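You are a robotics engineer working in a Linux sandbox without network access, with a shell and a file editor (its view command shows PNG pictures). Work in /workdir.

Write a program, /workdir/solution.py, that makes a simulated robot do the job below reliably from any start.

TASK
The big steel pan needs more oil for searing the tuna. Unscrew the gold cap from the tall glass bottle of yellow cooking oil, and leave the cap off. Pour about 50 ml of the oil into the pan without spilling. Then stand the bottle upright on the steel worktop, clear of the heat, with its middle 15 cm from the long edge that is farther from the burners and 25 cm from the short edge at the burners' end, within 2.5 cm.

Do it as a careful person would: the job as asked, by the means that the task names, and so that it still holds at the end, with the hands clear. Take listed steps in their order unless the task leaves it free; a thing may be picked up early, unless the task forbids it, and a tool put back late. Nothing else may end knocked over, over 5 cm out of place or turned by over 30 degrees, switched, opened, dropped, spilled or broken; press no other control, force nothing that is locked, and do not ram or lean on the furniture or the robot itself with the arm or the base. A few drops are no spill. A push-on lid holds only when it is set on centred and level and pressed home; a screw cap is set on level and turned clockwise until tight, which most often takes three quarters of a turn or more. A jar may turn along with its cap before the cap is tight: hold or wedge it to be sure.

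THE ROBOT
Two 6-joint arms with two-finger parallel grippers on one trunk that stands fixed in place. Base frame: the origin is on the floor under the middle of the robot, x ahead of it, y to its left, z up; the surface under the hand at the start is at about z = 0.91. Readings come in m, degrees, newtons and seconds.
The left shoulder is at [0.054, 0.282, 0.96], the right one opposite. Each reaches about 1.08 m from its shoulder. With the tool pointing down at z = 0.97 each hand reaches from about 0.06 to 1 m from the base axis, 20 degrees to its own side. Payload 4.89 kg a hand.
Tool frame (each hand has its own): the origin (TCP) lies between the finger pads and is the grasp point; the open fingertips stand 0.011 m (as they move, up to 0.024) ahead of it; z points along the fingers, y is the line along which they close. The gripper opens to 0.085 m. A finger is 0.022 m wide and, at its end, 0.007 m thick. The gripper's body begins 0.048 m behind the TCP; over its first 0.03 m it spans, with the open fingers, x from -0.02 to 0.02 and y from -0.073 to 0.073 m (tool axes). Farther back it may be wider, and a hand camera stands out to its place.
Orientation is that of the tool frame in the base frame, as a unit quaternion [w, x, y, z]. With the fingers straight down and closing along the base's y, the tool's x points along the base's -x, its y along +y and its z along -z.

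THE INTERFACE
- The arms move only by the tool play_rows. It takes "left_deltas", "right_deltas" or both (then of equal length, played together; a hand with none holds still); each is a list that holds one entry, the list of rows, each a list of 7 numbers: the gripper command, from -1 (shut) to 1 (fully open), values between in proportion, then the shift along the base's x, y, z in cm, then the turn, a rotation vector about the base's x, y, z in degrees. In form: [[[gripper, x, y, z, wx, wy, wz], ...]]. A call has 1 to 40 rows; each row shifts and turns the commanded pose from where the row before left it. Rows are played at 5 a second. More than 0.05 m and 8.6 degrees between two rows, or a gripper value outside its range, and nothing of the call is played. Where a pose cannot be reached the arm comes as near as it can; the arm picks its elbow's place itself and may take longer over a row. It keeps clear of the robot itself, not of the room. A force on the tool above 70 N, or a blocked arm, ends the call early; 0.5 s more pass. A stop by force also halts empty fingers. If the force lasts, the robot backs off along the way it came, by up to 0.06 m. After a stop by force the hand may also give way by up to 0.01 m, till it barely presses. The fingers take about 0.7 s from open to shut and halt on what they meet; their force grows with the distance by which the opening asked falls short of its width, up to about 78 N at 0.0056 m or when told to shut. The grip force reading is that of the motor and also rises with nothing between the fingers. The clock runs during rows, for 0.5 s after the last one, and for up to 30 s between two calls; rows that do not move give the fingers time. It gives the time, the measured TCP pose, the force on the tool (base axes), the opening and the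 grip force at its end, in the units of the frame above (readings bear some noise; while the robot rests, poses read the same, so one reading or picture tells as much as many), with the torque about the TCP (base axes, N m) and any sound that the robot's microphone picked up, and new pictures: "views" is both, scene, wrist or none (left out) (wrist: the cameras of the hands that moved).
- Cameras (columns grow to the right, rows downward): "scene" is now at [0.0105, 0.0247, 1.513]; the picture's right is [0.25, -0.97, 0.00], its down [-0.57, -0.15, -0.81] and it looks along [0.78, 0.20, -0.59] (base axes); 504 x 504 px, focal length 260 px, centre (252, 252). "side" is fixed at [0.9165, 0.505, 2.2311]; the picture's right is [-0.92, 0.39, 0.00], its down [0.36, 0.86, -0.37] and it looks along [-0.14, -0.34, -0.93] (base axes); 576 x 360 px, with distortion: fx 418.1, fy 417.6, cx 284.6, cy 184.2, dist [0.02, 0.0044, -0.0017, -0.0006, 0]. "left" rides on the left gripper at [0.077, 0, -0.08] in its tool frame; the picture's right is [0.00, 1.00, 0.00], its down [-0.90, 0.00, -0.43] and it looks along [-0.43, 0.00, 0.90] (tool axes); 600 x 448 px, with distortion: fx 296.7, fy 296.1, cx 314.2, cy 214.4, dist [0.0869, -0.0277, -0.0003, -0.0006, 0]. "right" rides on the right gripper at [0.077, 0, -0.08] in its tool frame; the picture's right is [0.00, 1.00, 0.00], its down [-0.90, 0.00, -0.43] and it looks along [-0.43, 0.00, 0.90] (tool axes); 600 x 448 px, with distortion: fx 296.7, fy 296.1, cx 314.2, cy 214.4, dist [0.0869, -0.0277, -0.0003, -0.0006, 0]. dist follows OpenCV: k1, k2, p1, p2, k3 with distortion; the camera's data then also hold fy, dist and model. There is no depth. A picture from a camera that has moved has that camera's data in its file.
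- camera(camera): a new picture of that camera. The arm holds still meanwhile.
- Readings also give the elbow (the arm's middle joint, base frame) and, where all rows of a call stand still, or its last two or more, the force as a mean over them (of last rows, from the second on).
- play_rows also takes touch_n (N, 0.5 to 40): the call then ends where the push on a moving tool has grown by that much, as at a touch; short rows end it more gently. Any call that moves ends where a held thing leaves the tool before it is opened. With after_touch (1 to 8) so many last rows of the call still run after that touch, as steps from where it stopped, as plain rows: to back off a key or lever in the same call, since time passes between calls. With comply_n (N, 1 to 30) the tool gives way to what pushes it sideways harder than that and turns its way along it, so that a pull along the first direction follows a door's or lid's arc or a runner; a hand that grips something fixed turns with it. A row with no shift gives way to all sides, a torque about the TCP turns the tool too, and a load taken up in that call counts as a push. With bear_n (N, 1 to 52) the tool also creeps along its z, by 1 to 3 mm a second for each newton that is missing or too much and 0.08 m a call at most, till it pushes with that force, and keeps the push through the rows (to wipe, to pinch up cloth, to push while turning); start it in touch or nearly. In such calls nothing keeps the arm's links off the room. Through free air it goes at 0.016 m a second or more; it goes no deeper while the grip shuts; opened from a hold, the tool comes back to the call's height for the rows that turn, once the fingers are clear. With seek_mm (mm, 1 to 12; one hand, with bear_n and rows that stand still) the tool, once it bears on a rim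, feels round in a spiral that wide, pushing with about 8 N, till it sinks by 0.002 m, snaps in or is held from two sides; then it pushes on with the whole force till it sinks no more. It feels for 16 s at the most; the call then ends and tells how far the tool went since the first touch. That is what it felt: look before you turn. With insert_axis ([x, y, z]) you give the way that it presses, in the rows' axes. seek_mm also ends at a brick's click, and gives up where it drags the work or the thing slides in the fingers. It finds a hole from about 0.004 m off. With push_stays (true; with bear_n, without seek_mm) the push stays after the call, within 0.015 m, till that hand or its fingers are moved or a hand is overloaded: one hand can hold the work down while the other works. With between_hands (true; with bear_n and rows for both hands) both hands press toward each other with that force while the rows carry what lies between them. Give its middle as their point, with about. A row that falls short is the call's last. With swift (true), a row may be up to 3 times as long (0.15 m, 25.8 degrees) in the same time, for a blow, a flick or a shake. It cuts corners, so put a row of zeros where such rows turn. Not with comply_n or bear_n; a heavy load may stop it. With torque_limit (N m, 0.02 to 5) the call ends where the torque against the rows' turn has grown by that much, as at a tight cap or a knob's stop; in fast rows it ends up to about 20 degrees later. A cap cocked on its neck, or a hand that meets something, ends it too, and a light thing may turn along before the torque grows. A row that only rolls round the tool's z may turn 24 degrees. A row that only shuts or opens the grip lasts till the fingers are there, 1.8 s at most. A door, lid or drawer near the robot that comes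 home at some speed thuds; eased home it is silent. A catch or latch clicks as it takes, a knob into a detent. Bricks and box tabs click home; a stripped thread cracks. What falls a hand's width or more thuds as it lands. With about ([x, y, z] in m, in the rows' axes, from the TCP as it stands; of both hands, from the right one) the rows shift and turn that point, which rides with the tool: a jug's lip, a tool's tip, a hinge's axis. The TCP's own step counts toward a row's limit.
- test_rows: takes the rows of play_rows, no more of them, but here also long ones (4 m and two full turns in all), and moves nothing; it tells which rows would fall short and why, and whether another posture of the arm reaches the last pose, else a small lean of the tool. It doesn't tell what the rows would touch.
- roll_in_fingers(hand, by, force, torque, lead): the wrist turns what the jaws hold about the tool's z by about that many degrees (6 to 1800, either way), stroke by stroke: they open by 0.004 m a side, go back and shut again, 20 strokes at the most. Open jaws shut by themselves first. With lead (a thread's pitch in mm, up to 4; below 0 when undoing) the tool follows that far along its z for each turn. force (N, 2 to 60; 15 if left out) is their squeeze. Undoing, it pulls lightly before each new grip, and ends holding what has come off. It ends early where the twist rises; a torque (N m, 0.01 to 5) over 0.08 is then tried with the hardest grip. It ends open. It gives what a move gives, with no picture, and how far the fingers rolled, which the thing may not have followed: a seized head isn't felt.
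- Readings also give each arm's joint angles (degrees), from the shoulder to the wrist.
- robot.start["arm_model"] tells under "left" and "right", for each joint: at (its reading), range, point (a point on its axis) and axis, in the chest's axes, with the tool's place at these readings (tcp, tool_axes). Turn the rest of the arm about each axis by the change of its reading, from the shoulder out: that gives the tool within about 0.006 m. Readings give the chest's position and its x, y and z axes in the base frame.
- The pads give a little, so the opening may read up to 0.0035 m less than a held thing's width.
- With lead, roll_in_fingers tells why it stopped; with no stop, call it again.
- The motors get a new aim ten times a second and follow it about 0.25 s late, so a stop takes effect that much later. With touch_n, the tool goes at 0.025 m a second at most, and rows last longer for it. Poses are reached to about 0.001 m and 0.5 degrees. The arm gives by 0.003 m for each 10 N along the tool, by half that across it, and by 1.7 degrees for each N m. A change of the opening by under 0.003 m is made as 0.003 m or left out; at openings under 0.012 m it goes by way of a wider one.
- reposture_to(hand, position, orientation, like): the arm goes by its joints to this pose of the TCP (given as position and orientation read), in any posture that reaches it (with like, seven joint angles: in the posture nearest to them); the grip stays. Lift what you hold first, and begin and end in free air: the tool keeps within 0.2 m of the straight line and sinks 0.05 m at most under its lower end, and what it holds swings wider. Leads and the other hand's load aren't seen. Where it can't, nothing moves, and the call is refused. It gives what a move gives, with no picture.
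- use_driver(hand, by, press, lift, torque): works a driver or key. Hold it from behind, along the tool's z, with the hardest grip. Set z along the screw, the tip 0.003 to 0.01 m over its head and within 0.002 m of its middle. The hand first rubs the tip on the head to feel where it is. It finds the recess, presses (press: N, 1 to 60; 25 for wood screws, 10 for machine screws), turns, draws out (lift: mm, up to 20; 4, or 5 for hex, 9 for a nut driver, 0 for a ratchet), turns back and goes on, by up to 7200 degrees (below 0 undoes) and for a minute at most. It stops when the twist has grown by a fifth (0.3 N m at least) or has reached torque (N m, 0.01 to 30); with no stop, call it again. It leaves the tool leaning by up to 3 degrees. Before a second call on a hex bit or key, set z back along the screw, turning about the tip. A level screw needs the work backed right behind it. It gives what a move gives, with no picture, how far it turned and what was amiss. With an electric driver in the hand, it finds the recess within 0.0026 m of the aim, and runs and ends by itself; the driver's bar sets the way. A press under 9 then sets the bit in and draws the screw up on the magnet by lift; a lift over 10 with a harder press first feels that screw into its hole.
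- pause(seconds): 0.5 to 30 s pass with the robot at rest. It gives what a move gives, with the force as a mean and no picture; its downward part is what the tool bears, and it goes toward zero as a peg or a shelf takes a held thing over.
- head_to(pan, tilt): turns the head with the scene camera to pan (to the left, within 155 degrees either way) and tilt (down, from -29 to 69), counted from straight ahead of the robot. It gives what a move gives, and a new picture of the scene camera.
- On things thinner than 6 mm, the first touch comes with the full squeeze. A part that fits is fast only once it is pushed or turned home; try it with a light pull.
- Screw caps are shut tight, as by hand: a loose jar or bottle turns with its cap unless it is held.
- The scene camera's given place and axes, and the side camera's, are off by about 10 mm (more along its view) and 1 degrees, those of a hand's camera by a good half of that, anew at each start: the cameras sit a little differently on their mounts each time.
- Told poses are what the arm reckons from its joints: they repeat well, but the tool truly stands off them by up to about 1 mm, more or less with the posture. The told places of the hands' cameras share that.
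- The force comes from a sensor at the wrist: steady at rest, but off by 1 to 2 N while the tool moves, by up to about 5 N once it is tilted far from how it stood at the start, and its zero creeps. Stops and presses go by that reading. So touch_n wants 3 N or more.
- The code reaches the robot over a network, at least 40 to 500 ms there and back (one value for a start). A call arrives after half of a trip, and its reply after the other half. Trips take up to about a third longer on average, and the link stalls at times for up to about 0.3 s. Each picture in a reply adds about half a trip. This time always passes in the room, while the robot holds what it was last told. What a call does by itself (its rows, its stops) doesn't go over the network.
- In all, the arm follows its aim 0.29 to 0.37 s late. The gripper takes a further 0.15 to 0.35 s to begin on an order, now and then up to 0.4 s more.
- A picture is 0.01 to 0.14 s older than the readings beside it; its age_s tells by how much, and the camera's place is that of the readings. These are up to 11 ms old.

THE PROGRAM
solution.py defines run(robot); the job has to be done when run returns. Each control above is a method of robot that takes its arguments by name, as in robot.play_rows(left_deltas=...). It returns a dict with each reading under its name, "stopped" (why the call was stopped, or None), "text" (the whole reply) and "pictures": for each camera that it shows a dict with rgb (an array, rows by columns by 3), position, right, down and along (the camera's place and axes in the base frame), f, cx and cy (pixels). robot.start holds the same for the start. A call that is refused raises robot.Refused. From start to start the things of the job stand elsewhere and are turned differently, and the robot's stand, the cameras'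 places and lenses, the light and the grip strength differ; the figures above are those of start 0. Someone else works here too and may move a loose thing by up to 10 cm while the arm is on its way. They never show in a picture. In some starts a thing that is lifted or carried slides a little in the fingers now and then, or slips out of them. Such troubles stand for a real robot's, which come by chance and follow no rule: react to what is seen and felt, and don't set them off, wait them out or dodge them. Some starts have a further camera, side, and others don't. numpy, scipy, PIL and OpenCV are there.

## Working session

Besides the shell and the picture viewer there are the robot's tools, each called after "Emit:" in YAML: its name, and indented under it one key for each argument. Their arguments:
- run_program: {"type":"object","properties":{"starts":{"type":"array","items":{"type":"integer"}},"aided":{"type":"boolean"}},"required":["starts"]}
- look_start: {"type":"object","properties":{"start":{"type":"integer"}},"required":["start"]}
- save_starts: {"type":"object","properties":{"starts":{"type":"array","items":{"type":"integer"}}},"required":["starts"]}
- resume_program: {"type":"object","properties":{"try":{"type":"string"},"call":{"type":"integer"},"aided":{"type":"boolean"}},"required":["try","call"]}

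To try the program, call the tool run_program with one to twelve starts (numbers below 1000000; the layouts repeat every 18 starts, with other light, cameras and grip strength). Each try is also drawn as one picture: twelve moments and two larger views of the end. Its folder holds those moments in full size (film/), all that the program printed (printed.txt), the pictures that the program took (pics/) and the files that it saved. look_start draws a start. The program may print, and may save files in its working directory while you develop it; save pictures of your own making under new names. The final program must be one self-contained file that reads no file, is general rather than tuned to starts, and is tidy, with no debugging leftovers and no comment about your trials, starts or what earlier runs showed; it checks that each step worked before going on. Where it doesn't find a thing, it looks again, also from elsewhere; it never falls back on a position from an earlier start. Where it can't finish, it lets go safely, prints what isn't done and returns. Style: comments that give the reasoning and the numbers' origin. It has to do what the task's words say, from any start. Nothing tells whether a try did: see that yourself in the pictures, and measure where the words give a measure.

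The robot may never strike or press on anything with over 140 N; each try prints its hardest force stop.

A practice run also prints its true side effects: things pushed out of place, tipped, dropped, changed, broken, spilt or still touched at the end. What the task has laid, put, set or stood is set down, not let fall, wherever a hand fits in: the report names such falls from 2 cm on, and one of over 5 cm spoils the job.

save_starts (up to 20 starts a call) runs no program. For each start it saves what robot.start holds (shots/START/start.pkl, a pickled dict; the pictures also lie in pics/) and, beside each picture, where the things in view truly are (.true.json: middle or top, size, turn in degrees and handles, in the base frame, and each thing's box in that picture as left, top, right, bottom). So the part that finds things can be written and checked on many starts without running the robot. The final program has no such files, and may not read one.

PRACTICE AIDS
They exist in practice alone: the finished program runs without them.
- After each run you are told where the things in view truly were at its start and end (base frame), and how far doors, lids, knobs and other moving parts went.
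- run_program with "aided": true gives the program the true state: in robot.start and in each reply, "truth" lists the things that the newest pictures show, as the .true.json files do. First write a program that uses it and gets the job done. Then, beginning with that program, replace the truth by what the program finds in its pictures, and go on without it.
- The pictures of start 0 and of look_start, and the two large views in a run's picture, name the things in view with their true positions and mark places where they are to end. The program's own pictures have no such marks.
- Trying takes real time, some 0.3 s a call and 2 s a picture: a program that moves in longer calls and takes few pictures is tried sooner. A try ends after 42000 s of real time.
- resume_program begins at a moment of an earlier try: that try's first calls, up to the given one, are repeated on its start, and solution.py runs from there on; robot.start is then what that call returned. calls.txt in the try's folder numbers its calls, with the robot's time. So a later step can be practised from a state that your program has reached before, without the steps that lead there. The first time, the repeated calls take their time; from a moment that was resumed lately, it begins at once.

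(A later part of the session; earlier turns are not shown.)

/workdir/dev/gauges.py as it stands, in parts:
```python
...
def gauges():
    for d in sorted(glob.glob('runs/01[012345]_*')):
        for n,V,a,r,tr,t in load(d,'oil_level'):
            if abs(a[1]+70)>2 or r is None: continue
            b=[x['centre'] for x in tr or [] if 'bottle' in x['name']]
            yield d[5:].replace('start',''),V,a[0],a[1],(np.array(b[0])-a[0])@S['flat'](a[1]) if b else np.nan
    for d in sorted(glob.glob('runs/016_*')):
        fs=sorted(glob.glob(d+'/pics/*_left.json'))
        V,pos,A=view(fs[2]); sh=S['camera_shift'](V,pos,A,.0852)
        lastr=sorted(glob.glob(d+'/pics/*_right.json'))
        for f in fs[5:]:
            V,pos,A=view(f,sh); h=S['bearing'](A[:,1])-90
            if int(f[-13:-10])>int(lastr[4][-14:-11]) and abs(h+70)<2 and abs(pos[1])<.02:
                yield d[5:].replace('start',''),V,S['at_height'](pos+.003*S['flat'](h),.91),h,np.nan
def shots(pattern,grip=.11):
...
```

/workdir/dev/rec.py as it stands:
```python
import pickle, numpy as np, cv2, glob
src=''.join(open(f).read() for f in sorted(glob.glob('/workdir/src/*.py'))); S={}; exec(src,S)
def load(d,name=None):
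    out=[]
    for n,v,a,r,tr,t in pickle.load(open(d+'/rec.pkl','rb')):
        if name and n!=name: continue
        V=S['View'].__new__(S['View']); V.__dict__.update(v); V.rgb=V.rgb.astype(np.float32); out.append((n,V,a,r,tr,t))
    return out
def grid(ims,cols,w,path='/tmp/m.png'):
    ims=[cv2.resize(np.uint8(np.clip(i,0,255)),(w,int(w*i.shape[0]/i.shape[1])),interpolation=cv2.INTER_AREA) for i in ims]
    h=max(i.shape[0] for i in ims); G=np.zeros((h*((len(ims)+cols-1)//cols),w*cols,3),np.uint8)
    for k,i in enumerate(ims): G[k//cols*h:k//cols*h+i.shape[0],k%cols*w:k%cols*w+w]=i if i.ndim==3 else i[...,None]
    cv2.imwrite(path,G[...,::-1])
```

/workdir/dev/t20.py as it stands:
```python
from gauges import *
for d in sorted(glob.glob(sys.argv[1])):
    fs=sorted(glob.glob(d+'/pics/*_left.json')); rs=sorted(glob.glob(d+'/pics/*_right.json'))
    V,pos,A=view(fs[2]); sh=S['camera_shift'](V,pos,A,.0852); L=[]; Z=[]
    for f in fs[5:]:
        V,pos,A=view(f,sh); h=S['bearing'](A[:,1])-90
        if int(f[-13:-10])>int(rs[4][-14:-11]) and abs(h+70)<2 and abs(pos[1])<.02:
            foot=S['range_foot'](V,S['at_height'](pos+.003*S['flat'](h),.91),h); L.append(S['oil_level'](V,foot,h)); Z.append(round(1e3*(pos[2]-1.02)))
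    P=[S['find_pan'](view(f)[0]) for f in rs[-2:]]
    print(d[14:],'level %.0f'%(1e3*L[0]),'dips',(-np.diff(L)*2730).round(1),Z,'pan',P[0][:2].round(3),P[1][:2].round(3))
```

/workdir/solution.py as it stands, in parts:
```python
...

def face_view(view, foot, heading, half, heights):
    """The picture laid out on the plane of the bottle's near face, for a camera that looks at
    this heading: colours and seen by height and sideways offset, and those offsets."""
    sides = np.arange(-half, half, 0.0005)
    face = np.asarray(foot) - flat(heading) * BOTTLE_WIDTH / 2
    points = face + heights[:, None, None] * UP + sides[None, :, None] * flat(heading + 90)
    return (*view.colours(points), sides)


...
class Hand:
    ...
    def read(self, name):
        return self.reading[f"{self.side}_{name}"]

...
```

Emit:
run_program:
  starts: [1801,36002,724,9014,54015,1096,2705,720003,15318,999,43212,6137]

```text
start 1801: the program ran to its end; ended at 200 s after 88 calls; force stops 0; side effects: none; picture: runs/019_start1801/film.png
truly, at the start (base frame, m): canola oil bottle middle [0.658, -0.24, 1.054], turned 0.0 degrees; saute pan middle [0.942, 0.206, 0.993], turned 38.0 degrees; island back strip top [0.37, -0.43, 0.91], turned 90.0 degrees; lid middle [0.658, -0.24, 1.191], turned 0.0 degrees
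truly, at the end (base frame, m): canola oil bottle middle [0.388, 0.098, 1.054], turned -95.0 degrees; saute pan middle [0.942, 0.206, 0.993], turned 38.0 degrees; island back strip top [0.37, -0.43, 0.91], turned 90.0 degrees; pilot igniter button middle [0.708, -0.325, 0.923], slid to -0.0 (shut 0.0, open 0.005); timer dial middle [0.58, -0.424, 0.941], turned to 0.0 degrees (shut 0.0, open 240.0); left burner knob middle [0.795, -0.325, 0.926], turned to 0.0 degrees (shut 0.0, open 180.0); lid middle [0.389, -0.262, 0.92], turned 97.0 degrees; kitchen timer middle [0.58, -0.45, 0.921], turned 90.0 degrees; timer start button middle [0.596, -0.479, 0.934], slid to -0.0 (shut 0.0, open 0.002)
truly, parts that move: timer dial turns from 0 (shut) to 240 (open) degrees: 0 at the start, 0 to 0 on the way, 0 at the end; timer start button slides from 0 (shut) to 2 (open) mm: -0 at the start, -0 to -0 on the way, -0 at the end; pilot igniter button slides from 0 (shut) to 5 (open) mm: -0 at the start, -0 to -0 on the way, -0 at the end; left burner knob turns from 0 (shut) to 180 (open) degrees: 0 at the start, 0 to 0 on the way, 0 at the end; right burner knob turns from 0 (shut) to 180 (open) degrees: 0 at the start, 0 to 0 on the way, 0 at the end; top island drawer slides from 0 (shut) to 475 (open) mm: 0 at the start, 0 to 0 on the way, 0 at the end
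Done: the cap is off, 51 ml are poured, the bottle stands at its place.

start 36002: the program ran to its end; ended at 163 s after 73 calls; force stops 0; side effects: none; picture: runs/019_start36002/film.png
truly, at the start (base frame, m): canola oil bottle middle [0.623, -0.28, 1.054], turned 176.0 degrees; saute pan middle [0.942, 0.206, 0.993], turned 38.0 degrees; island back strip top [0.37, -0.43, 0.91], turned 90.0 degrees; lid middle [0.623, -0.28, 1.191], turned 176.0 degrees
truly, at the end (base frame, m): canola oil bottle middle [0.387, 0.1, 1.054], turned 85.0 degrees; saute pan middle [0.942, 0.206, 0.993], turned 38.0 degrees; island back strip top [0.37, -0.43, 0.91], turned 90.0 degrees; pilot igniter button middle [0.708, -0.325, 0.923], slid to -0.0 (shut 0.0, open 0.005); timer dial middle [0.58, -0.424, 0.941], turned to 0.0 degrees (shut 0.0, open 240.0); left burner knob middle [0.795, -0.325, 0.926], turned to 0.0 degrees (shut 0.0, open 180.0); kitchen timer middle [0.58, -0.45, 0.921], turned 90.0 degrees; lid middle [0.385, -0.263, 0.92], turned -77.0 degrees; timer start button middle [0.596, -0.479, 0.934], slid to -0.0 (shut 0.0, open 0.002)
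truly, parts that move: timer dial turns from 0 (shut) to 240 (open) degrees: 0 at the start, 0 to 0 on the way, 0 at the end; timer start button slides from 0 (shut) to 2 (open) mm: -0 at the start, -0 to -0 on the way, -0 at the end; pilot igniter button slides from 0 (shut) to 5 (open) mm: -0 at the start, -0 to -0 on the way, -0 at the end; left burner knob turns from 0 (shut) to 180 (open) degrees: 0 at the start, 0 to 0 on the way, 0 at the end; right burner knob turns from 0 (shut) to 180 (open) degrees: 0 at the start, 0 to 0 on the way, 0 at the end
Done: the cap is off, 47 ml are poured, the bottle stands at its place.

start 724: the program ran to its end; ended at 190 s after 97 calls; force stops 0; side effects: none; picture: runs/019_start724/film.png
truly, at the start (base frame, m): canola oil bottle middle [0.674, -0.212, 1.054], turned 15.0 degrees; saute pan middle [0.942, 0.206, 0.993], turned 38.0 degrees; island back strip top [0.37, -0.43, 0.91], turned 90.0 degrees; lid middle [0.674, -0.212, 1.191], turned 15.0 degrees; timer dial middle [0.58, -0.424, 0.941], turned to 0.0 degrees (shut 0.0, open 240.0)
truly, at the end (base frame, m): canola oil bottle middle [0.387, 0.1, 1.054], turned 85.0 degrees; saute pan middle [0.942, 0.206, 0.993], turned 38.0 degrees; island back strip top [0.37, -0.43, 0.91], turned 90.0 degrees; pilot igniter button middle [0.708, -0.325, 0.923], slid to -0.0 (shut 0.0, open 0.005); timer dial middle [0.58, -0.424, 0.941], turned to 0.0 degrees (shut 0.0, open 240.0); left burner knob middle [0.795, -0.325, 0.926], turned to 0.0 degrees (shut 0.0, open 180.0); kitchen timer middle [0.58, -0.45, 0.921], turned 90.0 degrees; lid middle [0.382, -0.262, 0.92], turned -74.0 degrees
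truly, parts that move: timer dial turns from 0 (shut) to 240 (open) degrees: 0 at the start, 0 to 0 on the way, 0 at the end; timer start button slides from 0 (shut) to 2 (open) mm: -0 at the start, -0 to -0 on the way, -0 at the end; pilot igniter button slides from 0 (shut) to 5 (open) mm: -0 at the start, -0 to -0 on the way, -0 at the end; left burner knob turns from 0 (shut) to 180 (open) degrees: 0 at the start, 0 to 0 on the way, 0 at the end; right burner knob turns from 0 (shut) to 180 (open) degrees: 0 at the start, 0 to 0 on the way, 0 at the end
Done: the cap is off, 49 ml are poured, the bottle stands at its place.

start 9014: the program ran to its end; ended at 215 s after 100 calls; force stops 0; side effects: none; picture: runs/019_start9014/film.png
truly, at the start (base frame, m): canola oil bottle middle [0.607, -0.085, 1.054], turned 48.0 degrees; saute pan middle [0.942, 0.306, 0.993], turned 38.0 degrees; island back strip top [0.37, -0.33, 0.91], turned 90.0 degrees; lid middle [0.607, -0.085, 1.191], turned 48.0 degrees
truly, at the end (base frame, m): canola oil bottle middle [0.392, 0.197, 1.054], turned 84.0 degrees; saute pan middle [0.942, 0.306, 0.993], turned 38.0 degrees; island back strip top [0.37, -0.33, 0.91], turned 90.0 degrees; timer dial middle [0.58, -0.324, 0.941], turned to 0.0 degrees (shut 0.0, open 240.0); pilot igniter button middle [0.708, -0.225, 0.923], slid to -0.0 (shut 0.0, open 0.005); timer start button middle [0.596, -0.379, 0.934], slid to -0.0 (shut 0.0, open 0.002); kitchen timer middle [0.58, -0.35, 0.921], turned 90.0 degrees; left burner knob middle [0.795, -0.225, 0.926], turned to 0.0 degrees (shut 0.0, open 180.0); pepper mill middle [0.56, -0.49, 1.0], turned 90.0 degrees; lid middle [0.391, -0.257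, 0.92], turned -82.0 degrees
truly, parts that move: timer dial turns from 0 (shut) to 240 (open) degrees: 0 at the start, 0 to 0 on the way, 0 at the end; timer start button slides from 0 (shut) to 2 (open) mm: -0 at the start, -0 to -0 on the way, -0 at the end; pilot igniter button slides from 0 (shut) to 5 (open) mm: -0 at the start, -0 to -0 on the way, -0 at the end; left burner knob turns from 0 (shut) to 180 (open) degrees: 0 at the start, 0 to 0 on the way, 0 at the end; right burner knob turns from 0 (shut) to 180 (open) degrees: 0 at the start, 0 to 0 on the way, 0 at the end
Done: the cap is off, 50 ml are poured, the bottle stands at its place.

start 54015: the program ran to its end; ended at 163 s after 73 calls; force stops 0; side effects: none; picture: runs/019_start54015/film.png
truly, at the start (base frame, m): canola oil bottle middle [0.554, -0.233, 1.054], turned 162.0 degrees; saute pan middle [0.942, 0.256, 0.993], turned 38.0 degrees; island back strip top [0.37, -0.38, 0.91], turned 90.0 degrees; lid middle [0.554, -0.233, 1.191], turned 162.0 degrees
truly, at the end (base frame, m): canola oil bottle middle [0.394, 0.149, 1.054], turned 85.0 degrees; saute pan middle [0.942, 0.256, 0.993], turned 38.0 degrees; island back strip top [0.37, -0.38, 0.91], turned 90.0 degrees; pilot igniter button middle [0.708, -0.275, 0.923], slid to -0.0 (shut 0.0, open 0.005); timer dial middle [0.58, -0.374, 0.941], turned to 0.0 degrees (shut 0.0, open 240.0); left burner knob middle [0.795, -0.275, 0.926], turned to 0.0 degrees (shut 0.0, open 180.0); kitchen timer middle [0.58, -0.4, 0.921], turned 90.0 degrees; timer start button middle [0.596, -0.429, 0.934], slid to -0.0 (shut 0.0, open 0.002); lid middle [0.39, -0.261, 0.92], turned -73.0 degrees
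truly, parts that move: timer dial turns from 0 (shut) to 240 (open) degrees: 0 at the start, 0 to 0 on the way, 0 at the end; timer start button slides from 0 (shut) to 2 (open) mm: -0 at the start, -0 to -0 on the way, -0 at the end; left burner knob turns from 0 (shut) to 180 (open) degrees: 0 at the start, 0 to 0 on the way, 0 at the end; pilot igniter button slides from 0 (shut) to 5 (open) mm: -0 at the start, -0 to -0 on the way, -0 at the end; right burner knob turns from 0 (shut) to 180 (open) degrees: 0 at the start, 0 to 0 on the way, 0 at the end
Done: the cap is off, 46 ml are poured, the bottle stands at its place.

start 1096: the program ran to its end; ended at 196 s after 100 calls; force stops 0; side effects: none; picture: runs/019_start1096/film.png
truly, at the start (base frame, m): canola oil bottle middle [0.516, -0.056, 1.054], turned -93.0 degrees; saute pan middle [0.942, 0.206, 0.993], turned 38.0 degrees; island back strip top [0.37, -0.43, 0.91], turned 90.0 degrees; lid middle [0.516, -0.056, 1.191], turned -93.0 degrees
truly, at the end (base frame, m): canola oil bottle middle [0.39, 0.098, 1.054], turned -94.0 degrees; saute pan middle [0.942, 0.206, 0.993], turned 38.0 degrees; island back strip top [0.37, -0.43, 0.91], turned 90.0 degrees; pilot igniter button middle [0.708, -0.325, 0.923], slid to -0.0 (shut 0.0, open 0.005); timer dial middle [0.58, -0.424, 0.941], turned to 0.0 degrees (shut 0.0, open 240.0); left burner knob middle [0.795, -0.325, 0.926], turned to 0.0 degrees (shut 0.0, open 180.0); lid middle [0.39, -0.26, 0.92], turned 102.0 degrees; kitchen timer middle [0.58, -0.45, 0.921], turned 90.0 degrees; timer start button middle [0.596, -0.479, 0.934], slid to -0.0 (shut 0.0, open 0.002)
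truly, parts that move: timer dial turns from 0 (shut) to 240 (open) degrees: 0 at the start, 0 to 0 on the way, 0 at the end; timer start button slides from 0 (shut) to 2 (open) mm: -0 at the start, -0 to -0 on the way, -0 at the end; pilot igniter button slides from 0 (shut) to 5 (open) mm: -0 at the start, -0 to -0 on the way, -0 at the end; left burner knob turns from 0 (shut) to 180 (open) degrees: 0 at the start, 0 to 0 on the way, 0 at the end
Done: the cap is off, 49 ml are poured, the bottle stands at its place.

start 2705: the program ran to its end; ended at 177 s after 85 calls; force stops 0; side effects: none; picture: runs/019_start2705/film.png
truly, at the start (base frame, m): canola oil bottle middle [0.536, -0.222, 1.054], turned -80.0 degrees; saute pan middle [0.942, 0.206, 0.993], turned 38.0 degrees; island back strip top [0.37, -0.43, 0.91], turned 90.0 degrees; lid middle [0.536, -0.222, 1.191], turned -80.0 degrees; timer dial middle [0.58, -0.424, 0.941], turned to 0.0 degrees (shut 0.0, open 240.0)
truly, at the end (base frame, m): canola oil bottle middle [0.395, 0.099, 1.054], turned -95.0 degrees; saute pan middle [0.942, 0.206, 0.993], turned 38.0 degrees; island back strip top [0.37, -0.43, 0.91], turned 90.0 degrees; pilot igniter button middle [0.708, -0.325, 0.923], slid to -0.0 (shut 0.0, open 0.005); timer dial middle [0.58, -0.424, 0.941], turned to 0.0 degrees (shut 0.0, open 240.0); left burner knob middle [0.795, -0.325, 0.926], turned to 0.0 degrees (shut 0.0, open 180.0); lid middle [0.397, -0.26, 0.92], turned 97.0 degrees; kitchen timer middle [0.58, -0.45, 0.921], turned 90.0 degrees; timer start button middle [0.596, -0.479, 0.934], slid to -0.0 (shut 0.0, open 0.002)
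truly, parts that move: timer dial turns from 0 (shut) to 240 (open) degrees: 0 at the start, 0 to 0 on the way, 0 at the end; timer start button slides from 0 (shut) to 2 (open) mm: -0 at the start, -0 to -0 on the way, -0 at the end; pilot igniter button slides from 0 (shut) to 5 (open) mm: -0 at the start, -0 to -0 on the way, -0 at the end; left burner knob turns from 0 (shut) to 180 (open) degrees: 0 at the start, 0 to 0 on the way, 0 at the end; right burner knob turns from 0 (shut) to 180 (open) degrees: 0 at the start, 0 to 0 on the way, 0 at the end
Done: the cap is off, 49 ml are poured, the bottle stands at its place.

start 720003: the program ran to its end; ended at 179 s after 85 calls; force stops 0; side effects: none; picture: runs/019_start720003/film.png
truly, at the start (base frame, m): canola oil bottle middle [0.561, -0.105, 1.054], turned 101.0 degrees; saute pan middle [0.942, 0.206, 0.993], turned 38.0 degrees; island back strip top [0.37, -0.43, 0.91], turned 90.0 degrees; lid middle [0.561, -0.105, 1.191], turned 101.0 degrees
truly, at the end (base frame, m): canola oil bottle middle [0.391, 0.096, 1.054], turned 85.0 degrees; saute pan middle [0.942, 0.206, 0.993], turned 38.0 degrees; island back strip top [0.37, -0.43, 0.91], turned 90.0 degrees; pilot igniter button middle [0.708, -0.325, 0.923], slid to -0.0 (shut 0.0, open 0.005); timer dial middle [0.58, -0.424, 0.941], turned to 0.0 degrees (shut 0.0, open 240.0); left burner knob middle [0.795, -0.325, 0.926], turned to 0.0 degrees (shut 0.0, open 180.0); lid middle [0.39, -0.259, 0.92], turned -81.0 degrees; kitchen timer middle [0.58, -0.45, 0.921], turned 90.0 degrees; timer start button middle [0.596, -0.479, 0.934], slid to -0.0 (shut 0.0, open 0.002)
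truly, parts that move: timer dial turns from 0 (shut) to 240 (open) degrees: 0 at the start, 0 to 0 on the way, 0 at the end; timer start button slides from 0 (shut) to 2 (open) mm: -0 at the start, -0 to -0 on the way, -0 at the end; pilot igniter button slides from 0 (shut) to 5 (open) mm: -0 at the start, -0 to -0 on the way, -0 at the end; left burner knob turns from 0 (shut) to 180 (open) degrees: 0 at the start, 0 to 0 on the way, 0 at the end; right burner knob turns from 0 (shut) to 180 (open) degrees: 0 at the start, 0 to 0 on the way, 0 at the end
Done: the cap is off, 50 ml are poured, the bottle stands at its place.

start 15318: the program ran to its end; ended at 190 s after 88 calls; force stops 0; side effects: none; picture: runs/019_start15318/film.png
truly, at the start (base frame, m): canola oil bottle middle [0.595, 0.002, 1.054], turned 33.0 degrees; saute pan middle [0.992, 0.256, 0.993], turned 38.0 degrees; island back strip top [0.42, -0.38, 0.91], turned 90.0 degrees; lid middle [0.595, 0.002, 1.191], turned 33.0 degrees
truly, at the end (base frame, m): canola oil bottle middle [0.437, 0.147, 1.054], turned 85.0 degrees; saute pan middle [0.992, 0.256, 0.993], turned 38.0 degrees; island back strip top [0.42, -0.38, 0.91], turned 90.0 degrees; timer dial middle [0.63, -0.374, 0.941], turned to 0.0 degrees (shut 0.0, open 240.0); pilot igniter button middle [0.758, -0.275, 0.923], slid to -0.0 (shut 0.0, open 0.005); kitchen timer middle [0.63, -0.4, 0.921], turned 90.0 degrees; lid middle [0.438, -0.257, 0.92], turned -79.0 degrees; timer start button middle [0.646, -0.429, 0.934], slid to -0.0 (shut 0.0, open 0.002); left burner knob middle [0.845, -0.275, 0.926], turned to 0.0 degrees (shut 0.0, open 180.0); pepper mill middle [0.61, -0.54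, 1.0], turned 90.0 degrees
truly, parts that move: pilot igniter button slides from 0 (shut) to 5 (open) mm: -0 at the start, -0 to -0 on the way, -0 at the end; timer dial turns from 0 (shut) to 240 (open) degrees: 0 at the start, 0 to 0 on the way, 0 at the end; left burner knob turns from 0 (shut) to 180 (open) degrees: 0 at the start, 0 to 0 on the way, 0 at the end; timer start button slides from 0 (shut) to 2 (open) mm: -0 at the start, -0 to -0 on the way, -0 at the end
Done: the cap is off, 50 ml are poured, the bottle stands at its place.

start 999: the program ran to its end; ended at 189 s after 97 calls; force stops 0; side effects: none; picture: runs/019_start999/film.png
truly, at the start (base frame, m): canola oil bottle middle [0.658, -0.086, 1.054], turned -153.0 degrees; saute pan middle [0.942, 0.256, 0.993], turned 38.0 degrees; island back strip top [0.37, -0.38, 0.91], turned 90.0 degrees; lid middle [0.658, -0.086, 1.191], turned -153.0 degrees
truly, at the end (base frame, m): canola oil bottle middle [0.391, 0.146, 1.054], turned -95.0 degrees; saute pan middle [0.942, 0.256, 0.993], turned 38.0 degrees; island back strip top [0.37, -0.38, 0.91], turned 90.0 degrees; pilot igniter button middle [0.708, -0.275, 0.923], slid to -0.0 (shut 0.0, open 0.005); timer dial middle [0.58, -0.374, 0.941], turned to 0.0 degrees (shut 0.0, open 240.0); left burner knob middle [0.795, -0.275, 0.926], turned to 0.0 degrees (shut 0.0, open 180.0); kitchen timer middle [0.58, -0.4, 0.921], turned 90.0 degrees; lid middle [0.39, -0.259, 0.92], turned 105.0 degrees
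truly, parts that move: timer dial turns from 0 (shut) to 240 (open) degrees: 0 at the start, 0 to 0 on the way, 0 at the end; timer start button slides from 0 (shut) to 2 (open) mm: -0 at the start, -0 to -0 on the way, -0 at the end; pilot igniter button slides from 0 (shut) to 5 (open) mm: -0 at the start, -0 to -0 on the way, -0 at the end; left burner knob turns from 0 (shut) to 180 (open) degrees: 0 at the start, 0 to 0 on the way, 0 at the end; right burner knob turns from 0 (shut) to 180 (open) degrees: 0 at the start, 0 to 0 on the way, 0 at the end
Done: the cap is off, 51 ml are poured, the bottle stands at its place.

start 43212: the program ran to its end; ended at 184 s after 88 calls; force stops 0; side effects: none; picture: runs/019_start43212/film.png
truly, at the start (base frame, m): canola oil bottle middle [0.606, -0.073, 1.054], turned -42.0 degrees; saute pan middle [0.992, 0.206, 0.993], turned 38.0 degrees; island back strip top [0.42, -0.43, 0.91], turned 90.0 degrees; lid middle [0.606, -0.073, 1.191], turned -42.0 degrees
truly, at the end (base frame, m): canola oil bottle middle [0.436, 0.104, 1.054], turned -95.0 degrees; saute pan middle [0.992, 0.206, 0.993], turned 38.0 degrees; island back strip top [0.42, -0.43, 0.91], turned 90.0 degrees; timer dial middle [0.63, -0.424, 0.941], turned to 0.0 degrees (shut 0.0, open 240.0); pilot igniter button middle [0.758, -0.325, 0.923], slid to -0.0 (shut 0.0, open 0.005); lid middle [0.434, -0.26, 0.92], turned 106.0 degrees; kitchen timer middle [0.63, -0.45, 0.921], turned 90.0 degrees; timer start button middle [0.646, -0.479, 0.934], slid to -0.0 (shut 0.0, open 0.002); left burner knob middle [0.845, -0.325, 0.926], turned to 0.0 degrees (shut 0.0, open 180.0)
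truly, parts that move: pilot igniter button slides from 0 (shut) to 5 (open) mm: -0 at the start, -0 to -0 on the way, -0 at the end; timer dial turns from 0 (shut) to 240 (open) degrees: 0 at the start, 0 to 0 on the way, 0 at the end; left burner knob turns from 0 (shut) to 180 (open) degrees: 0 at the start, 0 to 0 on the way, 0 at the end; timer start button slides from 0 (shut) to 2 (open) mm: -0 at the start, -0 to -0 on the way, -0 at the end
Done: the cap is off, 47 ml are poured, the bottle stands at its place.

start 6137: the program ran to its end; ended at 216 s after 94 calls; force stops 0; side effects: none; picture: runs/019_start6137/film.png
truly, at the start (base frame, m): canola oil bottle middle [0.539, -0.076, 1.054], turned 169.0 degrees; saute pan middle [0.942, 0.306, 0.993], turned 38.0 degrees; island back strip top [0.37, -0.33, 0.91], turned 90.0 degrees; lid middle [0.539, -0.076, 1.191], turned 169.0 degrees
truly, at the end (base frame, m): canola oil bottle middle [0.391, 0.199, 1.054], turned 85.0 degrees; saute pan middle [0.942, 0.306, 0.993], turned 38.0 degrees; island back strip top [0.37, -0.33, 0.91], turned 90.0 degrees; timer dial middle [0.58, -0.324, 0.941], turned to 0.0 degrees (shut 0.0, open 240.0); pilot igniter button middle [0.708, -0.225, 0.923], slid to -0.0 (shut 0.0, open 0.005); timer start button middle [0.596, -0.379, 0.934], slid to -0.0 (shut 0.0, open 0.002); kitchen timer middle [0.58, -0.35, 0.921], turned 90.0 degrees; left burner knob middle [0.795, -0.225, 0.926], turned to 0.0 degrees (shut 0.0, open 180.0); pepper mill middle [0.56, -0.49, 1.0], turned 90.0 degrees; lid middle [0.387, -0.258, 0.92], turned -80.0 degrees
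truly, parts that move: timer dial turns from 0 (shut) to 240 (open) degrees: 0 at the start, 0 to 0 on the way, 0 at the end; timer start button slides from 0 (shut) to 2 (open) mm: -0 at the start, -0 to -0 on the way, -0 at the end; pilot igniter button slides from 0 (shut) to 5 (open) mm: -0 at the start, -0 to -0 on the way, -0 at the end; left burner knob turns from 0 (shut) to 180 (open) degrees: 0 at the start, 0 to 0 on the way, 0 at the end; right burner knob turns from 0 (shut) to 180 (open) degrees: 0 at the start, 0 to 0 on the way, 0 at the end
Done: the cap is off, 47 ml are poured, the bottle stands at its place.
```

```bash
cd /workdir; md5sum solution.py runs/019_start999/solution.py; python dev/t20.py 'runs/019_*' | sed 's/ pan.*//'; cat > dev/t25.py <<'EOF'
from gauges import *
L={};R={}
for name,V,foot,h,e in shots('runs/019_*'):
    if name.endswith('r'):
        l=S['oil_level'](V,foot,h)
        if l and name[:-1] in L: R.setdefault(name[4:-1],[]).append(round(1e3*(L[name[:-1]][-1][1]-l)))
        continue
    foot=S['range_foot'](V,foot,h); l=S['oil_level'](V,foot,h)
    H=l+np.arange(-.012,.012,.0002); c=cv2.resize(S['face_view'](V,foot,h,.03,H)[0]*1.3,(260,len(H)))
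    c[60,:50]=c[60,-50:]=(0,0,255); c=np.ascontiguousarray(np.uint8(np.clip(c[::-1],0,255)))
    cv2.putText(c,'%s %.1f'%(name[4:],1e3*l),(5,112),0,.55,(255,255,255),2); L.setdefault(name,[]).append((c[:120],l))
print('level lower after lifting (mm):',R)
ims=[]
for n,v in L.items():
    f=cv2.imread('runs/019_start%s/film.png'%n[4:])[740:960,120:380,::-1]
    ims.append(np.vstack([v[0][0],v[-1][0],f]))
grid(ims,6,260)
EOF
python dev/t25.py
```

```text
e7ea1f64c9a108056b66f68f4be8dcaa  solution.py
e7ea1f64c9a108056b66f68f4be8dcaa  runs/019_start999/solution.py
1096 level 70 dips [45.3  3.8] [0, 0, 0]
15318 level 68 dips [49.7] [0, -1]
1801 level 85 dips [45.4  5.4] [5, 0, 5]
2705 level 76 dips [42.   6.6] [-1, 5, 5]
36002 level 83 dips [47.7] [5, 4]
43212 level 65 dips [42.3  4.4] [0, -1, 4]
54015 level 70 dips [47.] [0, 5]
6137 level 83 dips [43.   4.2] [0, 2, -1]
720003 level 75 dips [42.6  6.6] [1, 0, 0]
724 level 84 dips [48.5] [0, 0]
9014 level 81 dips [42.6  6.8] [0, 0, -1]
999 level 68 dips [50.8] [-3, -1]
level lower after lifting (mm): {'1096': [1, 1], '15318': [0], '1801': [1, 0], '2705': [-1, 1], '36002': [1], '43212': [0, -1], '54015': [0], '6137': [-1, 0], '720003': [0, -1], '724': [-1], '9014': [1, 0], '999': [0]}
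```

View /tmp/m.png

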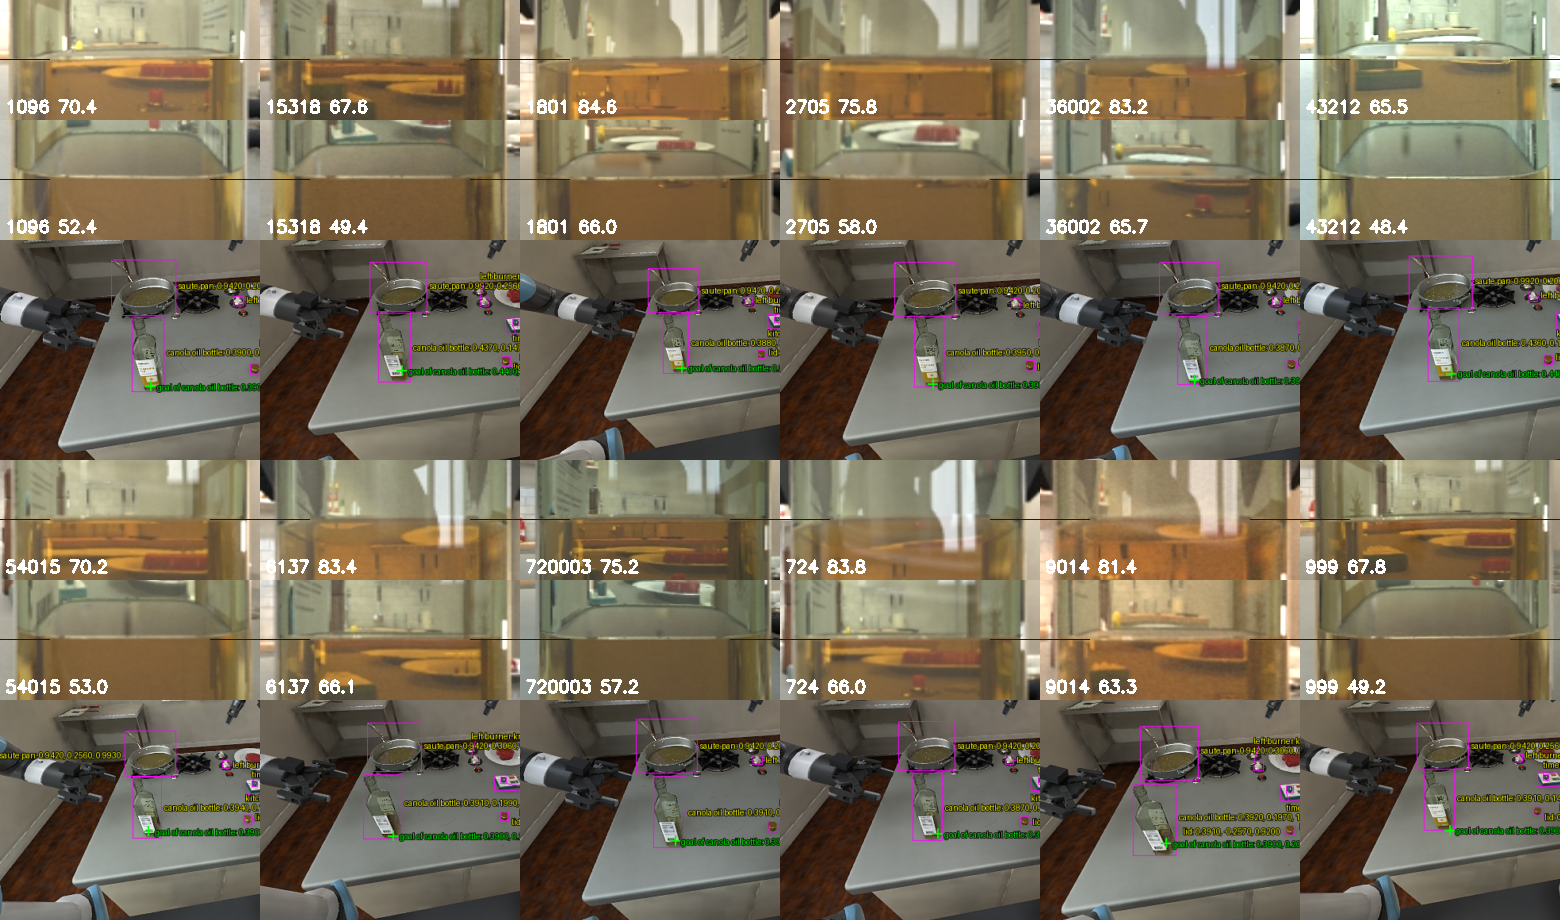

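```bash
cd /workdir && md5sum solution.py && cat src/*.py | md5sum && python -c "import ast;ast.parse(open('solution.py').read());print('parses')" && grep -nE "open\(|np\.load|pickle|imread|imwrite|truth" solution.py; wc -l solution.py
```

```text
e7ea1f64c9a108056b66f68f4be8dcaa  solution.py
e7ea1f64c9a108056b66f68f4be8dcaa  -
parses
973 solution.py
```

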